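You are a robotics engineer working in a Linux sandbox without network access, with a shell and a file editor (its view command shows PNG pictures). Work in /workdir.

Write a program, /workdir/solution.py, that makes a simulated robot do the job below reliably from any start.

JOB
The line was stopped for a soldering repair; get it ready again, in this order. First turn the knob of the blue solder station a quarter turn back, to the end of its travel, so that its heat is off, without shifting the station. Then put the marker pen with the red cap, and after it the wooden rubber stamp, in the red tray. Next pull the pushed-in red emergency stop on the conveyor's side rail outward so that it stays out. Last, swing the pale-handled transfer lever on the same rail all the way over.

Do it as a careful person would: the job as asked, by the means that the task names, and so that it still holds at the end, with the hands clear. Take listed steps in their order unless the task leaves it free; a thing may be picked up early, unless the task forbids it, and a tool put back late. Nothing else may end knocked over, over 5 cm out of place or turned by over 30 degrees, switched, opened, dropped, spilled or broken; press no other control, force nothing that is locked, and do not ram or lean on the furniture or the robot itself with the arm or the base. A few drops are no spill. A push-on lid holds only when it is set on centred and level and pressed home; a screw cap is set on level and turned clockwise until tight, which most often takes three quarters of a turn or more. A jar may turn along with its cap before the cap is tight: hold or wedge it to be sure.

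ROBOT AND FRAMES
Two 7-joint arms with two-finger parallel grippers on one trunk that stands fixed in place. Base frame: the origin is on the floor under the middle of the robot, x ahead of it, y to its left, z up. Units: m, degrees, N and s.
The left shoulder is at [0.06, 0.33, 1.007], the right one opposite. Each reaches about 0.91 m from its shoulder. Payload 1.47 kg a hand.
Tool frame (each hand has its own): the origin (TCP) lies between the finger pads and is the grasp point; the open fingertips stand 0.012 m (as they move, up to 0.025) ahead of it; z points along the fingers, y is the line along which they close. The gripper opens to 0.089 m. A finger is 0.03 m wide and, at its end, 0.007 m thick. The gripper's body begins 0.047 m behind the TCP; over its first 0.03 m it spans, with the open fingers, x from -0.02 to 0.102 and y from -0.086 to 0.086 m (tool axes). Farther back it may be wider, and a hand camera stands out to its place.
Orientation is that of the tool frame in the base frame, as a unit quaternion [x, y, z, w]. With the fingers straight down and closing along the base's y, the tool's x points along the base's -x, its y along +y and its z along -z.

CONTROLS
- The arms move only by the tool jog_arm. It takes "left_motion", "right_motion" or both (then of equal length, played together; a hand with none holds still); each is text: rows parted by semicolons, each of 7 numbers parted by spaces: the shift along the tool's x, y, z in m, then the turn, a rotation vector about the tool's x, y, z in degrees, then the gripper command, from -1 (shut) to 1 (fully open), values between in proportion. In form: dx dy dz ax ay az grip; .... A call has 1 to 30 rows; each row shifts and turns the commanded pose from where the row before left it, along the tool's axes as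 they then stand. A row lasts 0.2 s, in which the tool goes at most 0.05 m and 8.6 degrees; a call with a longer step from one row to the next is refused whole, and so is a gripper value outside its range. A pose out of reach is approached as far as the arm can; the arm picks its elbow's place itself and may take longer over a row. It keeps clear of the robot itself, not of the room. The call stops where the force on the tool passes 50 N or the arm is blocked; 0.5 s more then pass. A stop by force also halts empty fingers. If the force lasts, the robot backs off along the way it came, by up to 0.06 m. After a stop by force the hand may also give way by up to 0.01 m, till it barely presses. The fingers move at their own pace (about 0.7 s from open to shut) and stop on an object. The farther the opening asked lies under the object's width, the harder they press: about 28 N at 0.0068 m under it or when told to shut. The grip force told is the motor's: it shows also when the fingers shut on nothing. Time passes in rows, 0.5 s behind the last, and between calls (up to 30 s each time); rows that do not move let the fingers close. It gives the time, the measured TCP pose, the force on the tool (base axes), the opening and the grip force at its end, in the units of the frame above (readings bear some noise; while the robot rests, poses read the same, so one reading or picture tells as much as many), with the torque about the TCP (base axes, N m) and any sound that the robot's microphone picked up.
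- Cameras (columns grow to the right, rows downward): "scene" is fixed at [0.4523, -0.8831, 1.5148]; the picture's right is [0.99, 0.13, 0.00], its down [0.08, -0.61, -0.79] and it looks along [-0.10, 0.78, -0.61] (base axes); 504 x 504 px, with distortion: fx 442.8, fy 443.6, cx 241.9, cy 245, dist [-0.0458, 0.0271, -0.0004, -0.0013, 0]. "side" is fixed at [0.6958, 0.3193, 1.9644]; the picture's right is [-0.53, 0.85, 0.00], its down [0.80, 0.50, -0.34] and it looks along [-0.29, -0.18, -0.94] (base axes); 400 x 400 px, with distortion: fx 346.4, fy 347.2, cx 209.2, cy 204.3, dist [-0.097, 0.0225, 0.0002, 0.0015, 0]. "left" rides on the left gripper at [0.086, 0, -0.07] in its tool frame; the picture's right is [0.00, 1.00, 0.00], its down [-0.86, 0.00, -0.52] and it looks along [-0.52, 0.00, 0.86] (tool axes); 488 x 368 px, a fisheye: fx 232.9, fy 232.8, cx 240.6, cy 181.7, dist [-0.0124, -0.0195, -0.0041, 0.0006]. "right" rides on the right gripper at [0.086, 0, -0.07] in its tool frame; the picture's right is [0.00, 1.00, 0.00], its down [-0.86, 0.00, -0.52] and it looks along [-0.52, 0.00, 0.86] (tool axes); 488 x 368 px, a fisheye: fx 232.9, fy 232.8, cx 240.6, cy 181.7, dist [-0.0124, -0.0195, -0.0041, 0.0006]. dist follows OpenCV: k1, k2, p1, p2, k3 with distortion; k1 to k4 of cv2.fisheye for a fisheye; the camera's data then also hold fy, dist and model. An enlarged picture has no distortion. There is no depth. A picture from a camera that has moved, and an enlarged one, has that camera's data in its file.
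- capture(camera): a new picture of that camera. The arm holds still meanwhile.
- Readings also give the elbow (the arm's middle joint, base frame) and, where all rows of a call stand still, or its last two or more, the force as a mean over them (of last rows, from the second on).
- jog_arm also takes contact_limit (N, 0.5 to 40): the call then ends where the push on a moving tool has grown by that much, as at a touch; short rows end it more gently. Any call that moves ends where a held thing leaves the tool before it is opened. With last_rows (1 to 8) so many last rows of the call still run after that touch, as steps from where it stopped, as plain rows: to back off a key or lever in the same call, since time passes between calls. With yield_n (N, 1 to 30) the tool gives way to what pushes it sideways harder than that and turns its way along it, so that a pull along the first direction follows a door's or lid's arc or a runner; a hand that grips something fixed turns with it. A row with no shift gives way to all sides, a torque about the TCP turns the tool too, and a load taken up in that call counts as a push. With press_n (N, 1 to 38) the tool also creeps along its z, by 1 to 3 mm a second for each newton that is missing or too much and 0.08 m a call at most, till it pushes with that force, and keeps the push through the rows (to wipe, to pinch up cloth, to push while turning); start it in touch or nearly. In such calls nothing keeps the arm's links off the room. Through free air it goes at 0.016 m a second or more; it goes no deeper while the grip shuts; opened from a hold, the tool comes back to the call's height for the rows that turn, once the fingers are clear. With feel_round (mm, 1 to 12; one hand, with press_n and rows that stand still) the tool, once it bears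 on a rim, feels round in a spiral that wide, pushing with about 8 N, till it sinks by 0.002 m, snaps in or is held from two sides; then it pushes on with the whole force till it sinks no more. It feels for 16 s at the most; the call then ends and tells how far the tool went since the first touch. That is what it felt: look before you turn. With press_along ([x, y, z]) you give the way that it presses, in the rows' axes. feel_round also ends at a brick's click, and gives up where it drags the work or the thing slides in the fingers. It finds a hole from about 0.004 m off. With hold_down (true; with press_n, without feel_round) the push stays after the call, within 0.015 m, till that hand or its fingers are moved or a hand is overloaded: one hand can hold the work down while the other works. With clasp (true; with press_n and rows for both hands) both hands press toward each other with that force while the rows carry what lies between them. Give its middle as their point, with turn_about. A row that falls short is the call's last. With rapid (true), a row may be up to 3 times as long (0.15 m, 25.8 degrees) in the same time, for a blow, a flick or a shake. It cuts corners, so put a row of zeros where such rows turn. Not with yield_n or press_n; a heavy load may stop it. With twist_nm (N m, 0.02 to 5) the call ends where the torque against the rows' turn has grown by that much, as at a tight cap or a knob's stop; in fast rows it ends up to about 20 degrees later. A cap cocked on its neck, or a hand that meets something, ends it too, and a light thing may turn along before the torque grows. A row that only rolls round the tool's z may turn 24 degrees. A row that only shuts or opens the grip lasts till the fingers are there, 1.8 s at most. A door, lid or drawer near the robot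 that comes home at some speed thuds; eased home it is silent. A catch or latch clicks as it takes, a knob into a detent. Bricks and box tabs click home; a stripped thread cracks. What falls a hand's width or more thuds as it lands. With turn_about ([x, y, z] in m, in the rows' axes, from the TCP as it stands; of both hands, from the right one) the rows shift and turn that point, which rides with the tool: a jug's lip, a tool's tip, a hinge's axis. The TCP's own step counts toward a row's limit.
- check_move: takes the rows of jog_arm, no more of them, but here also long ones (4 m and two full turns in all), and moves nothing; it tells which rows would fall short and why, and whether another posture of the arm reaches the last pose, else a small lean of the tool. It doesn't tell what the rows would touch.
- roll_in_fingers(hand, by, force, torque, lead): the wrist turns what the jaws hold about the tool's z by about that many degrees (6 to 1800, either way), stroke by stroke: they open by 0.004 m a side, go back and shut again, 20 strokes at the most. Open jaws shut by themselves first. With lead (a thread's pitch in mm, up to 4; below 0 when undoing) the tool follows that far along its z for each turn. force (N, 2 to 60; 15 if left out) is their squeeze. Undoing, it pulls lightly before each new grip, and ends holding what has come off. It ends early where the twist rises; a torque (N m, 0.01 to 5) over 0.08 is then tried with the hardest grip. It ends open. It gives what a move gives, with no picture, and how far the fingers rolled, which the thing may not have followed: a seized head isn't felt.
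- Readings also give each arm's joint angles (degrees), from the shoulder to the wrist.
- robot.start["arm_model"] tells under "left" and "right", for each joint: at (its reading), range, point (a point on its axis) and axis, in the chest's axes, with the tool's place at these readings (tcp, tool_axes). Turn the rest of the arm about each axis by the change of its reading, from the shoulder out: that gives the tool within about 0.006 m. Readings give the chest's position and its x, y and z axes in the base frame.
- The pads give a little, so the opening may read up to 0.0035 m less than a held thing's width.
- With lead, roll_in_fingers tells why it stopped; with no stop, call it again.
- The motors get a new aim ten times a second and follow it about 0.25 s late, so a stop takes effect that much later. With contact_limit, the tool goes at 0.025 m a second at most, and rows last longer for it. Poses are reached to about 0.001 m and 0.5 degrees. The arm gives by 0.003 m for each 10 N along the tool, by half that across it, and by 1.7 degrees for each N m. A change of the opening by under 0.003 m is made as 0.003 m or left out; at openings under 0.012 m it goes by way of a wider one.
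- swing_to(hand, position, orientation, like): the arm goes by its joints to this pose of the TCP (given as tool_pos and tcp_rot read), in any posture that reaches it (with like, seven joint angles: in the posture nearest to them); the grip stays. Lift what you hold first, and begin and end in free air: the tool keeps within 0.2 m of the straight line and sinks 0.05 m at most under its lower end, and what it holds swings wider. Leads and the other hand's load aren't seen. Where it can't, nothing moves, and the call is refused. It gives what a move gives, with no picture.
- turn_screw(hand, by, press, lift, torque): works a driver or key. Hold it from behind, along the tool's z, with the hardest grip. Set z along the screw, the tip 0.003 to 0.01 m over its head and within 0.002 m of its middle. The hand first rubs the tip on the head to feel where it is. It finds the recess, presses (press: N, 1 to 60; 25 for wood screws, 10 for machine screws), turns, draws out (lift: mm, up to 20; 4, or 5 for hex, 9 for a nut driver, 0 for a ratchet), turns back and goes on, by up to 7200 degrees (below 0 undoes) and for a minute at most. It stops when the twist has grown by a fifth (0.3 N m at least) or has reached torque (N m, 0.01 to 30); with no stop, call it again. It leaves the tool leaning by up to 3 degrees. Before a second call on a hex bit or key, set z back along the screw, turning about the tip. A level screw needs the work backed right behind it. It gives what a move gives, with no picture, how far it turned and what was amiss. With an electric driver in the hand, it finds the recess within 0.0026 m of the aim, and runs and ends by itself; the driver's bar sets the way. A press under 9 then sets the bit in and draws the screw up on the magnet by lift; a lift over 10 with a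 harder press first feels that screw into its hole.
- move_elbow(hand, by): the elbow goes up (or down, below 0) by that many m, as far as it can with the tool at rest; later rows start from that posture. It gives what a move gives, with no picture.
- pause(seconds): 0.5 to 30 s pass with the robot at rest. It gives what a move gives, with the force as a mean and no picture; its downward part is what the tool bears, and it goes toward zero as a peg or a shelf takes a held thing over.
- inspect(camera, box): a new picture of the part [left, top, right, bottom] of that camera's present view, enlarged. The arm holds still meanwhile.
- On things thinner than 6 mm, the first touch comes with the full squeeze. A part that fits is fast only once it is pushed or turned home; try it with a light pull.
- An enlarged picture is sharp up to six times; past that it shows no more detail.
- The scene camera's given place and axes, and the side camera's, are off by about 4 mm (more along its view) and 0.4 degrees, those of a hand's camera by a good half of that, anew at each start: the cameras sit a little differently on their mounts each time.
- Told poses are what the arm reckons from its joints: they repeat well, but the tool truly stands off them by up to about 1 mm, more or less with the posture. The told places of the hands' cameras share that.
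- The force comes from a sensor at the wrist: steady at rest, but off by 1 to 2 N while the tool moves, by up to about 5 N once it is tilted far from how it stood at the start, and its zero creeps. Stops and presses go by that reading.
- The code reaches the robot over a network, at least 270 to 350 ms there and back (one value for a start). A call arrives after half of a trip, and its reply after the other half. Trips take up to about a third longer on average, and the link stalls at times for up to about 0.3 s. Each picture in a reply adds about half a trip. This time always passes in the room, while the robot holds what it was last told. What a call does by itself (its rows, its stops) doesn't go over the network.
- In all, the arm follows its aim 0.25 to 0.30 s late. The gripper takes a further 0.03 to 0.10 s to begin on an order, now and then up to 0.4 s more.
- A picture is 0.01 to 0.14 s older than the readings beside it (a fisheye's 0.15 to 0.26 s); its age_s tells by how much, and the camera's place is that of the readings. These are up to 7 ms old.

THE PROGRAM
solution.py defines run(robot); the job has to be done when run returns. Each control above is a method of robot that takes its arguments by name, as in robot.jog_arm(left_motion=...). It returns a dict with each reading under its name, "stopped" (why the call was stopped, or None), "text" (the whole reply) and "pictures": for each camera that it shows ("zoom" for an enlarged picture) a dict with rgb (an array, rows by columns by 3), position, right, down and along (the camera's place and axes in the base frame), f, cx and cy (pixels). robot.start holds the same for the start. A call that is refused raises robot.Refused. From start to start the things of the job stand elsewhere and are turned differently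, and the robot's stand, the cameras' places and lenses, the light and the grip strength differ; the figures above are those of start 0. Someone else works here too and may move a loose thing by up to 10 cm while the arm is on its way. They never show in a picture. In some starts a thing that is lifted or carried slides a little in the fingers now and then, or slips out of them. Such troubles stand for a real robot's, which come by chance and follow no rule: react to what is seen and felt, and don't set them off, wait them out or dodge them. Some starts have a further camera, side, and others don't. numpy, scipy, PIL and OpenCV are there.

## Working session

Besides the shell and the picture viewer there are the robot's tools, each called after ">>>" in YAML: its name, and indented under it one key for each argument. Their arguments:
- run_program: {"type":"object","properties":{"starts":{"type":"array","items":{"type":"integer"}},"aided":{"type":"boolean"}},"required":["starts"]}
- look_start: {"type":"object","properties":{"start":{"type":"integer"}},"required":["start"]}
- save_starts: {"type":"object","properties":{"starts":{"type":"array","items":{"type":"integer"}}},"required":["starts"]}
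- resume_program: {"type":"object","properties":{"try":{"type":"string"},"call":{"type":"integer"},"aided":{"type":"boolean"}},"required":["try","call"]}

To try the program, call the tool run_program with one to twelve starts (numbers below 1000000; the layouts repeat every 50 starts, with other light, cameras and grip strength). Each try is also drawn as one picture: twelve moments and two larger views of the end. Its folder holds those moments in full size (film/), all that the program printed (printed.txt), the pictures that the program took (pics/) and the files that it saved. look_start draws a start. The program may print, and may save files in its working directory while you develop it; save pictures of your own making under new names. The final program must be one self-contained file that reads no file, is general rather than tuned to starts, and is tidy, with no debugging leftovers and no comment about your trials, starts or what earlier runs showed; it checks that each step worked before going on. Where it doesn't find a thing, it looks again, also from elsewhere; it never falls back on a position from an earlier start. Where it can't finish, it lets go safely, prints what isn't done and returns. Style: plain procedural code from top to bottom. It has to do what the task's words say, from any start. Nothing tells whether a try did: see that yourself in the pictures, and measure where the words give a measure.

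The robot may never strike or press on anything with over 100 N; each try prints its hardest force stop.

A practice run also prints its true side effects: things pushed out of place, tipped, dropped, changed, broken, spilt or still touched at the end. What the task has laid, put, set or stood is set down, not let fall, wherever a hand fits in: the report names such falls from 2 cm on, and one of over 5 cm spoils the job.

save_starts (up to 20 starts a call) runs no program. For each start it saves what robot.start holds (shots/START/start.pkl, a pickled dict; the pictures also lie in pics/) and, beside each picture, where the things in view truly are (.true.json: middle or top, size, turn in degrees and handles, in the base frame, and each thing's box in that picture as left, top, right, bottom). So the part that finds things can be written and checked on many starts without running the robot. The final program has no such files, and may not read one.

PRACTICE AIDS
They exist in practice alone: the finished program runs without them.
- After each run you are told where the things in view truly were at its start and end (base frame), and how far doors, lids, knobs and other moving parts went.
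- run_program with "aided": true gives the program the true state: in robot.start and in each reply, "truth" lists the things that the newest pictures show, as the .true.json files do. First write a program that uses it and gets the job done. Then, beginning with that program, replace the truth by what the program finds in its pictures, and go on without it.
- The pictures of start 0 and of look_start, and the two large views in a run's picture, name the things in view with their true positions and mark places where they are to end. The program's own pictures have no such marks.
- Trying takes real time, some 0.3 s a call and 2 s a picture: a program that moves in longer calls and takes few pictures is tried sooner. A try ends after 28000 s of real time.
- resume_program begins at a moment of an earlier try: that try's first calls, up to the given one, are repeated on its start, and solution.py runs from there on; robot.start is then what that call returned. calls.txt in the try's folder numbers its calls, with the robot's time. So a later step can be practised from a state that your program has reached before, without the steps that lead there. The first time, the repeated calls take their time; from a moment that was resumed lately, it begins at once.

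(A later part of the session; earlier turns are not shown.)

```bash
cd /workdir && cut -c1-230 runs/006_start0/printed.txt | head -170
```

```text
 TRUTH knob=[[0.48, 0.528, 0.793], 90.0] pen=[[0.534, 0.295, 0.774], 163.0, 0] tray=[[0.807, 0.266, 0.769], 82.0] stamp=[[0.484, 0.13, 0.803], 78.0, 0] stop=[[0.35, -0.43, 0.774], 0.012] lever=[[0.338, -0.21, 0.822], 0.0] station=
       spot solder station [0.4876 0.5289 0.765 ] yaw 0.0 err [-1.4  0.9] like 0.87
       spot tray [0.8017 0.2653 0.765 ] yaw 82.0 err [-5.3 -0.7] like 0.95
       spot marker [0.5349 0.2935 0.774 ] yaw 164.0 err [ 0.9 -1.5] like 0.68
       spot stamp [0.4822 0.1293 0.765 ] yaw 79.5 err [-1.8 -0.7] like 0.93
       spot emergency stop [ 0.3506 -0.4318  0.785 ] yaw 90.0 err [ 0.6 -1.8] like 0.96
       spot lever [ 0.3387 -0.2113  0.7   ] yaw 11.0 err [ 0.7 -1.3] like 0.99
  1 t  5.8 r swing r1 swing p[0.33, -0.5194, 1.0248] F[0.0, 0.1, 0.0] w0.0888 J[-36, -29, 0, 135, 0, 74, 54]
  2 t 11.6 l swing r1 swing<study_knob<switch_heat_off p[0.4181, 0.5292, 0.9713] F[-0.1, 0.3, 0.2] w0.0888 J[77, 44, -122, 137, 53, 69, 109] TRUTH fan=[[0.62, 0.87, 0.843], 110.0, 0] impeller=[[0.62, 0.87, 0.811], -0.0]
  3 capture look<find<study_knob
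       spot solder station [0.4873 0.5275 0.765 ] yaw 0.5 err [-1.7 -0.5] like 0.86
       spot tray [0.8016 0.2669 0.765 ] yaw 82.0 err [-5.4  0.9] like 0.93
       spot marker [0.5339 0.2941 0.774 ] yaw 163.5 err [-0.1 -0.9] like 0.74
       spot stamp [0.4812 0.1313 0.765 ] yaw 82.0 err [-2.8  1.3] like 0.94
  4 t 14.6 l jog_a r5 reach<knob_view<study_knob p[0.4493, 0.5502, 0.8511] F[0.4, -0.3, -0.3] w0.0888 J[28, 24, -73, 128, 57, 65, 105]
  5 inspect look<knob_view<study_knob
  6 t 17.8 l jog_a r9 reach<knob_view<study_knob p[0.4489, 0.5036, 0.851] F[-0.8, 0.4, -0.2] w0.0888 J[81, 42, -91, 150, 63, 24, 117] TRUTH tray=[[0.807, 0.266, 0.79], 82.0, 0]
  7 inspect look<knob_view<study_knob
       fit_knob [0.4889 0.5278 0.7915] yaw 0.5 err [-0.1 -0.2]
       pointer_angle 90.08987551661737
       pointer_angle 90.05734827670055
  8 t 20.0 l jog_a r1 reach<turn_knob<switch_heat_off p[0.4532, 0.5065, 0.8398] F[-0.5, 0.4, 0.0] w0.0366 J[78, 42, -86, 149, 65, 22, 116]
  9 t 23.2 l jog_a r11 turn_knob<switch_heat_off p[0.4638, 0.5222, 0.8041] F[-0.5, 0.5, 0.0] w0.0366 J[63, 39, -71, 144, 73, 15, 108]
 10 t 25.2 l jog_a r2 set_fingers<turn_knob<switch_heat_off p[0.4638, 0.5224, 0.8044] F[-0.4, 3.1, -0.1] w0.0252 J[63, 40, -72, 144, 73, 15, 108] TRUTH knob=[[0.48, 0.527, 0.793], 89.8]
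 11 t 28.5 l jog_a r12 turn_knob<switch_heat_off p[0.4631, 0.5327, 0.8047] F[-0.1, -2.3, 0.4] w0.0252 J[22, 30, -63, 128, 65, 64, 100] TRUTH knob=[[0.48, 0.527, 0.793], 43.2]
 12 t 30.0 l jog_a r2 set_fingers<turn_knob<switch_heat_off p[0.4641, 0.5334, 0.8048] F[0.0, -0.4, -0.3] w0.0355 J[22, 30, -63, 127, 65, 64, 100]
 13 t 33.3 l jog_a r12 turn_knob<switch_heat_off p[0.4644, 0.522, 0.8053] F[-0.5, 0.6, -0.2] w0.0355 J[62, 38, -71, 144, 72, 14, 109]
 14 t 35.4 l jog_a r2 set_fingers<turn_knob<switch_heat_off p[0.4642, 0.5223, 0.8054] F[-1.1, 0.3, 2.5] w0.0252 J[62, 38, -71, 144, 72, 14, 109] TRUTH knob=[[0.48, 0.527, 0.793], 43.1]
 15 t 38.8 l jog_a r12 turn_knob<switch_heat_off p[0.4641, 0.5326, 0.8047] F[0.0, -1.6, 0.1] w0.0252 J[22, 30, -63, 127, 65, 64, 100] TRUTH knob=[[0.48, 0.527, 0.793], -0.0]
 16 t 40.3 l jog_a r2 set_fingers<turn_knob<switch_heat_off p[0.4639, 0.5331, 0.8048] F[0.2, 0.1, -0.3] w0.0355 J[22, 30, -63, 128, 65, 63, 101]
 17 t 41.6 l jog_a r2 reach<switch_heat_off p[0.4508, 0.5515, 0.8489] F[0.1, -0.8, -0.1] w0.0355 J[25, 24, -70, 127, 57, 66, 104] TRUTH tray=[[0.807, 0.266, 0.769], 82.0]
 18 inspect look<switch_heat_off
       fit_knob [0.4858 0.5282 0.7949] yaw 0.5 err [-3.2  1.2]
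       pointer_angle -1.012032881476842
Done: turn the heat off
 19 t 44.0 l jog_a r5 reach<withdraw<swing p[0.4171, 0.6011, 0.964] F[0.1, 0.0, -0.2] w0.0884 J[32, 15, -88, 117, 41, 79, 112]
 20 t 47.3 l swing r1 swing<put_marker_in_tray p[0.6471, 0.2044, 1.0239] F[0.2, 0.0, -0.2] w0.0884 J[14, 9, -2, 103, 0, 48, 0] TRUTH tray=[[0.807, 0.266, 0.79], 82.0, 0]
 21 capture look<put_marker_in_tray
       spot solder station None
       spot tray [0.81   0.2713 0.7635] yaw 82.5 err [3.  5.3] like 1.00
       spot marker [0.5346 0.2984 0.7725] yaw 163.5 err [0.6 3.4] like 0.75
       spot stamp [0.4849 0.1323 0.7635] yaw 72.5 err [0.9 2.3] like 0.79
       plan tilt 22 twist 118 at [0.8053 0.2901 0.7997] in tray [0.0181 0.0072 0.0362]
 22 t 52.3 l jog_a r11 travel<pick<put_in_tray p[0.5845, 0.2841, 0.9155] F[-0.7, 0.1, -0.3] w0.0411 J[10, 30, -4, 83, -2, 87, -10]
 23 capture look<find<pick
       spot solder station [0.4913 0.5349 0.7635] yaw 0.0 err [2.3 7.9] like 0.66
       spot tray None
       spot marker [0.5339 0.2971 0.7725] yaw 162.5 err [-0.1  2.1] like 0.80
       spot stamp [0.4828 0.1309 0.7635] yaw 62.0 err [-1.2  0.9] like 0.84
       plan tilt 28 twist -60 at [0.8013 0.2667 0.7981] in tray [-0.0057  0.008   0.0346]
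 24 t 57.7 l jog_a r14 travel<pick<put_in_tray p[0.5012, 0.3076, 0.8381] F[0.3, 0.1, -0.1] w0.0411 J[26, 0, -16, 150, 60, 4, -68]
 25 capture look<pick<put_in_tray
       confirm marker [0.5346 0.2964 0.7725] yaw 162.8 err [0.6 1.4] like 0.85
 26 t 61.7 l jog_a r12 pick<put_in_tray<put_marker_in_tray p[0.5239, 0.2999, 0.7936] F[-0.2, -0.1, -0.4] w0.0411 J[24, 13, -12, 140, 91, 5, -95]
 27 t 63.4 l jog_a r2 set_fingers<pick<put_in_tray p[0.5239, 0.3002, 0.7945] F[0.3, 0.8, 1.9] w0.0166 J[24, 13, -12, 140, 91, 5, -95] TRUTH pen=[[0.535, 0.298, 0.774], 163.0, 6]
       plan tilt 28 twist -60 at [0.8013 0.2667 0.7981] in tray [-0.0057  0.008   0.0346]
 28 t 68.3 l jog_a r19 travel<deliver<put_in_tray p[0.8017, 0.2672, 0.8633] F[0.0, -0.1, -0.7] w0.0166 J[5, 53, -11, 62, 40, 56, -78] TRUTH pen=[[0.809, 0.258, 0.843], 123.0, 6]
 29 capture look<deliver<put_in_tray TRUTH pen=[[0.809, 0.258, 0.844], 123.0, 6]
       confirm tray [0.8089 0.2645 0.7635] yaw 81.8 err [ 1.9 -1.5] like 0.90
 30 t 72.8 l jog_a r15 lower<deliver<put_in_tray p[0.8004, 0.26, 0.8059] F[0.1, -0.3, -0.3] w0.0166 J[5, 57, -9, 63, 41, 51, -81] TRUTH pen=[[0.807, 0.251, 0.785], 122.0, 6]
 31 t 75.3 l jog_a r8 lower<deliver<put_in_tray p[0.8012, 0.2602, 0.7984] F[1.2, 0.1, 1.9] w0.0166 J[5, 58, -9, 63, 41, 50, -81] TRUTH pen=[[0.808, 0.251, 0.778], 122.0, 6]
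 32 t 76.8 l jog_a r2 set_fingers<let_go<put_in_tray p[0.8013, 0.2598, 0.7981] F[-0.4, -0.2, 2.3] w0.0296 J[5, 58, -9, 62, 41, 51, -81] TRUTH pen=[[0.813, 0.254, 0.777], 122.0, 29] tray=[[0.809, 0.267, 0.79], 82.0, 0]
 33 t 78.7 l jog_a r5 reach<withdraw<let_go p[0.7675, 0.3128, 0.9127] F[-0.2, -0.3, -0.5] w0.0296 J[3, 42, -13, 71, 39, 60, -82] TRUTH pen=[[0.811, 0.255, 0.777], 123.0, 36]
 34 capture look<find<put_in_tray
       spot solder station None
       spot tray [0.8112 0.2654 0.7635] yaw 82.5 err [ 2.2 -1.6] like 0.96
       spot marker [0.8129 0.2546 0.7765] yaw 123.0 err [ 1.9 -0.4] like 0.95
       spot stamp [0.4823 0.1286 0.7635] yaw 58.0 err [-1.7 -1.4] like 0.80
Done: put the marker in the tray
       plan tilt 10 twist 1 at [0.7681 0.2206 0.8294] in tray [-0.05    0.0369  0.0659]
 35 t 84.6 l jog_a r18 travel<pick<put_in_tray p[0.4633, 0.1406, 0.9553] F[0.0, 0.1, -0.6] w0.0544 J[32, -11, -8, 133, 0, 48, -7]
 36 capture look<find<pick
       spot solder station None
       spot tray None
       spot marker None
       spot stamp [0.4853 0.1317 0.7635] yaw 79.5 err [1.3 1.7] like 0.85
       plan tilt 10 twist 1 at [0.7681 0.2206 0.8294] in tray [-0.05    0.0369  0.0659]
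 37 t 87.9 l jog_a r7 travel<pick<put_in_tray p[0.4766, 0.1331, 0.8767] F[-0.1, 0.3, -0.2] w0.0544 J[31, 0, -4, 136, -5, 34, 20]
 38 capture look<pick<put_in_tray
       confirm stamp [0.4823 0.1325 0.7635] yaw 80.0 err [-1.7  2.5] like 0.86
 39 t 91.8 l jog_a r12 pick<put_in_tray<put_stamp_in_tray p[0.4819, 0.133, 0.8269] F[-0.1, 0.4, -0.3] w0.0544 J[30, 7, -4, 138, -5, 26, 20]
 40 t 93.5 l jog_a r2 set_fingers<pick<put_in_tray p[0.4821, 0.1329, 0.8274] F[0.0, 0.4, -0.2] w0.0314 J[30, 7, -4, 138, -5, 26, 20] TRUTH stamp=[[0.484, 0.132, 0.803], 78.0, 0]
       plan tilt 10 twist 1 at [0.7681 0.2206 0.8294] in tray [-0.05    0.0369  0.0659]
 41 t 98.0 l jog_a r18 travel<deliver<put_in_tray p[0.768, 0.2199, 0.8955] F[-0.2, 0.1, -0.9] w0.0314 J[15, 47, -10, 63, 8, 60, -2] TRUTH stamp=[[0.77, 0.219, 0.871], 80.0, 0]
 42 capture look<deliver<put_in_tray
       confirm tray [0.8102 0.2707 0.7635] yaw 83.0 err [1.2 3.7] like 0.86
 43 t102.6 l jog_a r15 lower<deliver<put_in_tray p[0.7681, 0.2255, 0.8374] F[-0.1, 0.4, -0.4] w0.0314 J[14, 50, -9, 67, 8, 54, -3] TRUTH stamp=[[0.77, 0.224, 0.813], 81.0, 0]
 44 t105.1 l jog_a r11 lower<deliver<put_in_tray p[0.7686, 0.2255, 0.8318] F[-0.2, 0.3, -0.1] w0.0314 J[14, 51, -9, 67, 8, 52, -3] STOPPED stopped in row 8 (left hand): the force on the tool changed by as much as was asked; the co
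       settle NOT ARRIVED by [ 1.0717 -0.018   8.4072] [ 0.1 -0.  -0.2]
 45 t106.6 l jog_a r2 set_fingers<let_go<put_in_tray p[0.7686, 0.2255, 0.8318] F[-0.3, 0.1, -0.3] w0.0437 J[14, 51, -9, 67, 8, 53, -3] TRUTH stamp=[[0.77, 0.224, 0.807], 81.0, 0]
 46 t108.3 l jog_a r4 reach<withdraw<let_go p[0.7537, 0.2274, 0.9128] F[-0.4, 0.2, -0.2] w0.0437 J[14, 42, -9, 68, 7, 60, -2]
 47 capture look<find<put_in_tray
       spot solder station None
       spot tray [0.81   0.2711 0.7635] yaw 83.0 err [1.  4.1] like 0.89
       spot marker [0.8112 0.2579 0.7765] yaw 123.0 err [0.2 2.9] like 0.87
       spot stamp [0.7702 0.227  0.7675] yaw 79.0 err [0.2 3. ] like 0.84
 48 t110.5 l jog_a r2 reach<withdraw<swing p[0.7452, 0.2282, 0.9627] F[-0.3, 0.4, -1.1] w0.0437 J[14, 39, -10, 66, 6, 66, -2]
 49 t112.5 l swing r1 swing<put_stamp_in_tray p[0.5907, 0.4724, 1.0235] F[-0.2, -0.3, -0.9] w0.0437 J[-14, 3, -1, 109, 0, 53, -1]
Done: put the stamp in the tray
 50 capture look<find<pull_stop
       spot emergency stop [ 0.3531 -0.4312  0.7835] yaw 90.0 err [ 3.1 -1.2] like 0.97
       spot lever [ 0.3411 -0.2103  0.6985] yaw -1.0 err [ 3.1 -0.3] like 0.86
 51 t115.7 r jog_a r8 reach<pull_stop p[0.3535, -0.4598, 0.8482] F[-0.4, -0.3, 0.7] w0.0747 J[-30, -6, -6, 145, 23, 59, 39]
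 52 capture look<pull_stop
       confirm emergency stop [ 0.3544 -0.4237  0.769 ] yaw 88.8 err [4.4 6.3] like 0.67
 53 t117.5 r jog_a r2 reach<pull_stop p[0.3537, -0.4386, 0.8068] F[0.0, 0.1, 0.6] w0.0747 J[-28, -2, -5, 149, 28, 50, 37]
 54 t120.2 r jog_a r9 pull_stop p[0.3546, -0.4233, 0.775] F[-0.3, -0.1, 0.7] w0.0747 J[-26, 2, -3, 151, 33, 44, 34]
 55 t126.3 r jog_a r2 set_fingers<pull_stop p[0.3517, -0.4233, 0.775] F[-8.5, -2.2, 4.2] w0.0570 J[-26, 2, -3, 151, 32, 44, 34]
 56 t128.4 r jog_a r6 pull_stop p[0.352, -0.4229, 0.7767] F[-0.4, 0.0, 0.5] w0.0670 J[-26, 2, -3, 151, 32, 44, 34] STOPPED stopped in row 6 (right hand): the force on the tool passed its limit at 50 N (the readings are from after 
       settle NOT ARRIVED by [ -2.4317   0.7649 -13.2688] [-0.2  0.3  1.4]
 57 t129.9 r jog_a r2 set_fingers<pull_stop p[0.3515, -0.4229, 0.7772] F[-0.5, -0.1, 0.7] w0.0751 J[-26, 2, -3, 151, 32, 44, 35]
 58 t131.6 r jog_a r4 reach<pull_stop p[0.3521, -0.4611, 0.8492] F[-0.4, -0.5, 0.5] w0.0751 J[-30, -6, -7, 145, 23, 59, 39]
 59 capture look<pull_stop
       confirm emergency stop [ 0.3544 -0.4237  0.7502] yaw 88.8 err [4.4 6.3] like 0.77
       confirm emergency stop [ 0.3544 -0.4237  0.751 ] yaw 88.8 err [4.4 6.3] like 0.75
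 60 t134.0 r jog_a r5 reach<withdraw<swing p[0.352, -0.5137, 0.9631] F[-0.4, -0.1, 0.4] w0.0751 J[-33, -10, -11, 128, 16, 80, 42]
 61 t135.4 r swing r1 swing<pull_stop p[0.33, -0.5194, 1.0233] F[0.2, 0.4, 0.1] w0.0751 J[-36, -29, 0, 135, 0, 74, 54]
 62 capture look<find<pull_stop
       spot emergency stop [ 0.3536 -0.4299  0.7835] yaw 90.0 err [3.6 0.1] like 0.97
       spot lever [ 0.3415 -0.2105  0.6985] yaw -3.0 err [ 3.5 -0.5] like 0.93
 63 t138.2 r jog_a r7 reach<pull_stop p[0.353, -0.4591, 0.8487] F[-0.5, -0.3, 0.6] w0.0751 J[-30, -6, -6, 145, 23, 59, 39]
 64 capture look<pull_stop
       confirm emergency stop [ 0.3536 -0.4254  0.7715] yaw 90.0 err [3.6 4.6] like 0.66
 65 t140.1 r jog_a r2 reach<pull_stop p[0.3533, -0.4402, 0.8085] F[-0.2, 0.0, 0.5] w0.0751 J[-28, -2, -4, 149, 27, 51, 37]
 66 t142.9 r jog_a r9 pull_stop p[0.3537, -0.4253, 0.7772] F[-0.2, 0.0, 0.6] w0.0751 J[-27, 2, -3, 151, 32, 45, 34]
 67 t149.0 r jog_a r2 set_fingers<pull_stop p[0.3519, -0.4253, 0.7768] F[-4.2, -1.2, 0.6] w0.0570 J[-27, 2, -3, 151, 32, 45, 34] TRUTH stop=[[0.35, -0.43, 0.774], 0.012]
 68 t151.1 r jog_a r6 pull_stop p[0.3517, -0.4247, 0.7818] F[7.6, -5.3, -28.5] w0.0570 J[-26, 1, -3, 151, 30, 46, 35] TRUTH stop=[[0.35, -0.43, 0.779], 0.007]
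 69 t153.4 r jog_a r2 set_fingers<pull_stop p[0.3516, -0.4249, 0.7831] F[-0.4, -0.2, 0.7] w0.0751 J[-26, 1, -3, 151, 31, 46, 35] TRUTH stop=[[0.35, -0.43, 0.78], 0.0064]
       settle NOT ARRIVED by [-1.9546  0.4632 -9.3688] [-0.1  0.1  0.4]
 70 t155.1 r jog_a r3 reach<pull_stop p[0.3549, -0.4602, 0.8585] F[-0.2, -0.1, 0.5] w0.0751 J[-30, -7, -7, 144, 22, 60, 40]
       settle NOT ARRIVED by [ 1.3454 -0.7535  9.5897] [ 0.1 -0.  -0.2]
 71 t156.3 r jog_a r1 reach<pull_stop p[0.3534, -0.4593, 0.8483] F[-0.4, -0.1, 0.6] w0.0751 J[-30, -6, -7, 145, 23, 58, 39]
 72 capture look<pull_stop
       confirm emergency stop [ 0.3536 -0.4254  0.7532] yaw 90.0 err [3.6 4.6] like 0.73
       confirm emergency stop None like 0.62
 73 t158.8 r jog_a r5 reach<withdraw<swing p[0.3528, -0.5123, 0.9625] F[-0.3, -0.1, 0.7] w0.0751 J[-33, -11, -10, 129, 17, 80, 42]
 74 t160.2 r swing r1 swing<pull_stop p[0.3305, -0.5195, 1.0236] F[0.1, 0.0, 0.0] w0.0751 J[-36, -29, 1, 135, 1, 74, 55]
 75 capture look<find<pull_stop
       spot emergency stop [ 0.3537 -0.426   0.7835] yaw 90.0 err [3.7 4. ] like 0.99
       spot lever [ 0.3409 -0.2086  0.6985] yaw 25.5 err [2.9 1.4] like 0.81
 76 t163.3 r jog_a r8 reach<pull_stop p[0.3536, -0.4553, 0.8487] F[-0.3, -0.1, 1.0] w0.0751 J[-30, -7, -5, 146, 23, 58, 40]
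 77 capture look<pull_stop
       confirm emergency stop [ 0.3552 -0.423   0.7695] yaw 87.5 err [5.2 7. ] like 0.70
 78 t165.2 r jog_a r2 reach<pull_stop p[0.3544, -0.4378, 0.8071] F[-0.4, -0.2, 0.5] w0.0751 J[-28, -2, -4, 150, 28, 50, 38]
 79 t167.9 r jog_a r9 pull_stop p[0.3551, -0.4226, 0.7757] F[-0.4, -0.2, 0.9] w0.0751 J[-27, 2, -3, 151, 33, 44, 35]
 80 t174.0 r jog_a r2 set_fingers<pull_stop p[0.3514, -0.423, 0.7745] F[-6.8, -2.8, 0.3] w0.0577 J[-27, 2, -3, 152, 34, 43, 34] TRUTH stop=[[0.35, -0.43, 0.777], 0.0094]
 81 t176.0 r jog_a r6 pull_stop p[0.3519, -0.4224, 0.7776] F[-0.3, -0.1, 1.3] w0.0673 J[-26, 2, -3, 151, 32, 44, 36] STOPPED stopped in row 6 (right hand): the force on the tool passed its limit at 50 N (the readings are from afte
       settle NOT ARRIVED by [ -3.297    0.5523 -12.8688] [0.  0.7 1.4]
 82 t177.5 r jog_a r2 set_fingers<pull_stop p[0.3515, -0.4217, 0.7775] F[-0.4, -0.1, 0.8] w0.0744 J[-26, 2, -3, 152, 32, 44, 36] TRUTH stop=[[0.35, -0.43, 0.78], 0.006]
 83 t179.0 r jog_a r3 reach<pull_stop p[0.3524, -0.4557, 0.8494] F[-0.2, -0.1, 0.5] w0.0744 J[-30, -7, -6, 146, 23, 58, 40]
 84 capture look<pull_stop
       confirm emergency stop [ 0.3552 -0.423   0.756 ] yaw 87.5 err [5.2 7. ] like 0.80
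       confirm emergency stop [ 0.3552 -0.423   0.754 ] yaw 87.5 err [5.2 7. ] like 0.76
 85 t181.5 r jog_a r5 reach<withdraw<swing p[0.3525, -0.5091, 0.9636] F[-0.1, -0.1, 0.9] w0.0744 J[-33, -11, -10, 129, 17, 79, 42]
 86 t183.0 r swing r1 swing<pull_stop p[0.3304, -0.5192, 1.0237] F[0.2, 0.2, 0.0] w0.0744 J[-36, -29, 1, 135, 0, 74, 55]
Stopped: the stop doesn't stay out. Not done: pull the emergency stop out; swing the lever over
 87 t184.5 l jog_a r2 set_fingers<stand_down p[0.5908, 0.4726, 1.0233] F[-0.5, -0.1, -0.1] w0.0588 J[-14, 3, -1, 109, 0, 53, -1]
 88 t186.1 r jog_a r2 set_fingers<stand_down p[0.3306, -0.5193, 1.0235] F[0.2, 0.1, -0.1] w0.0884 J[-36, -29, 1, 135, 0, 74, 55]
```

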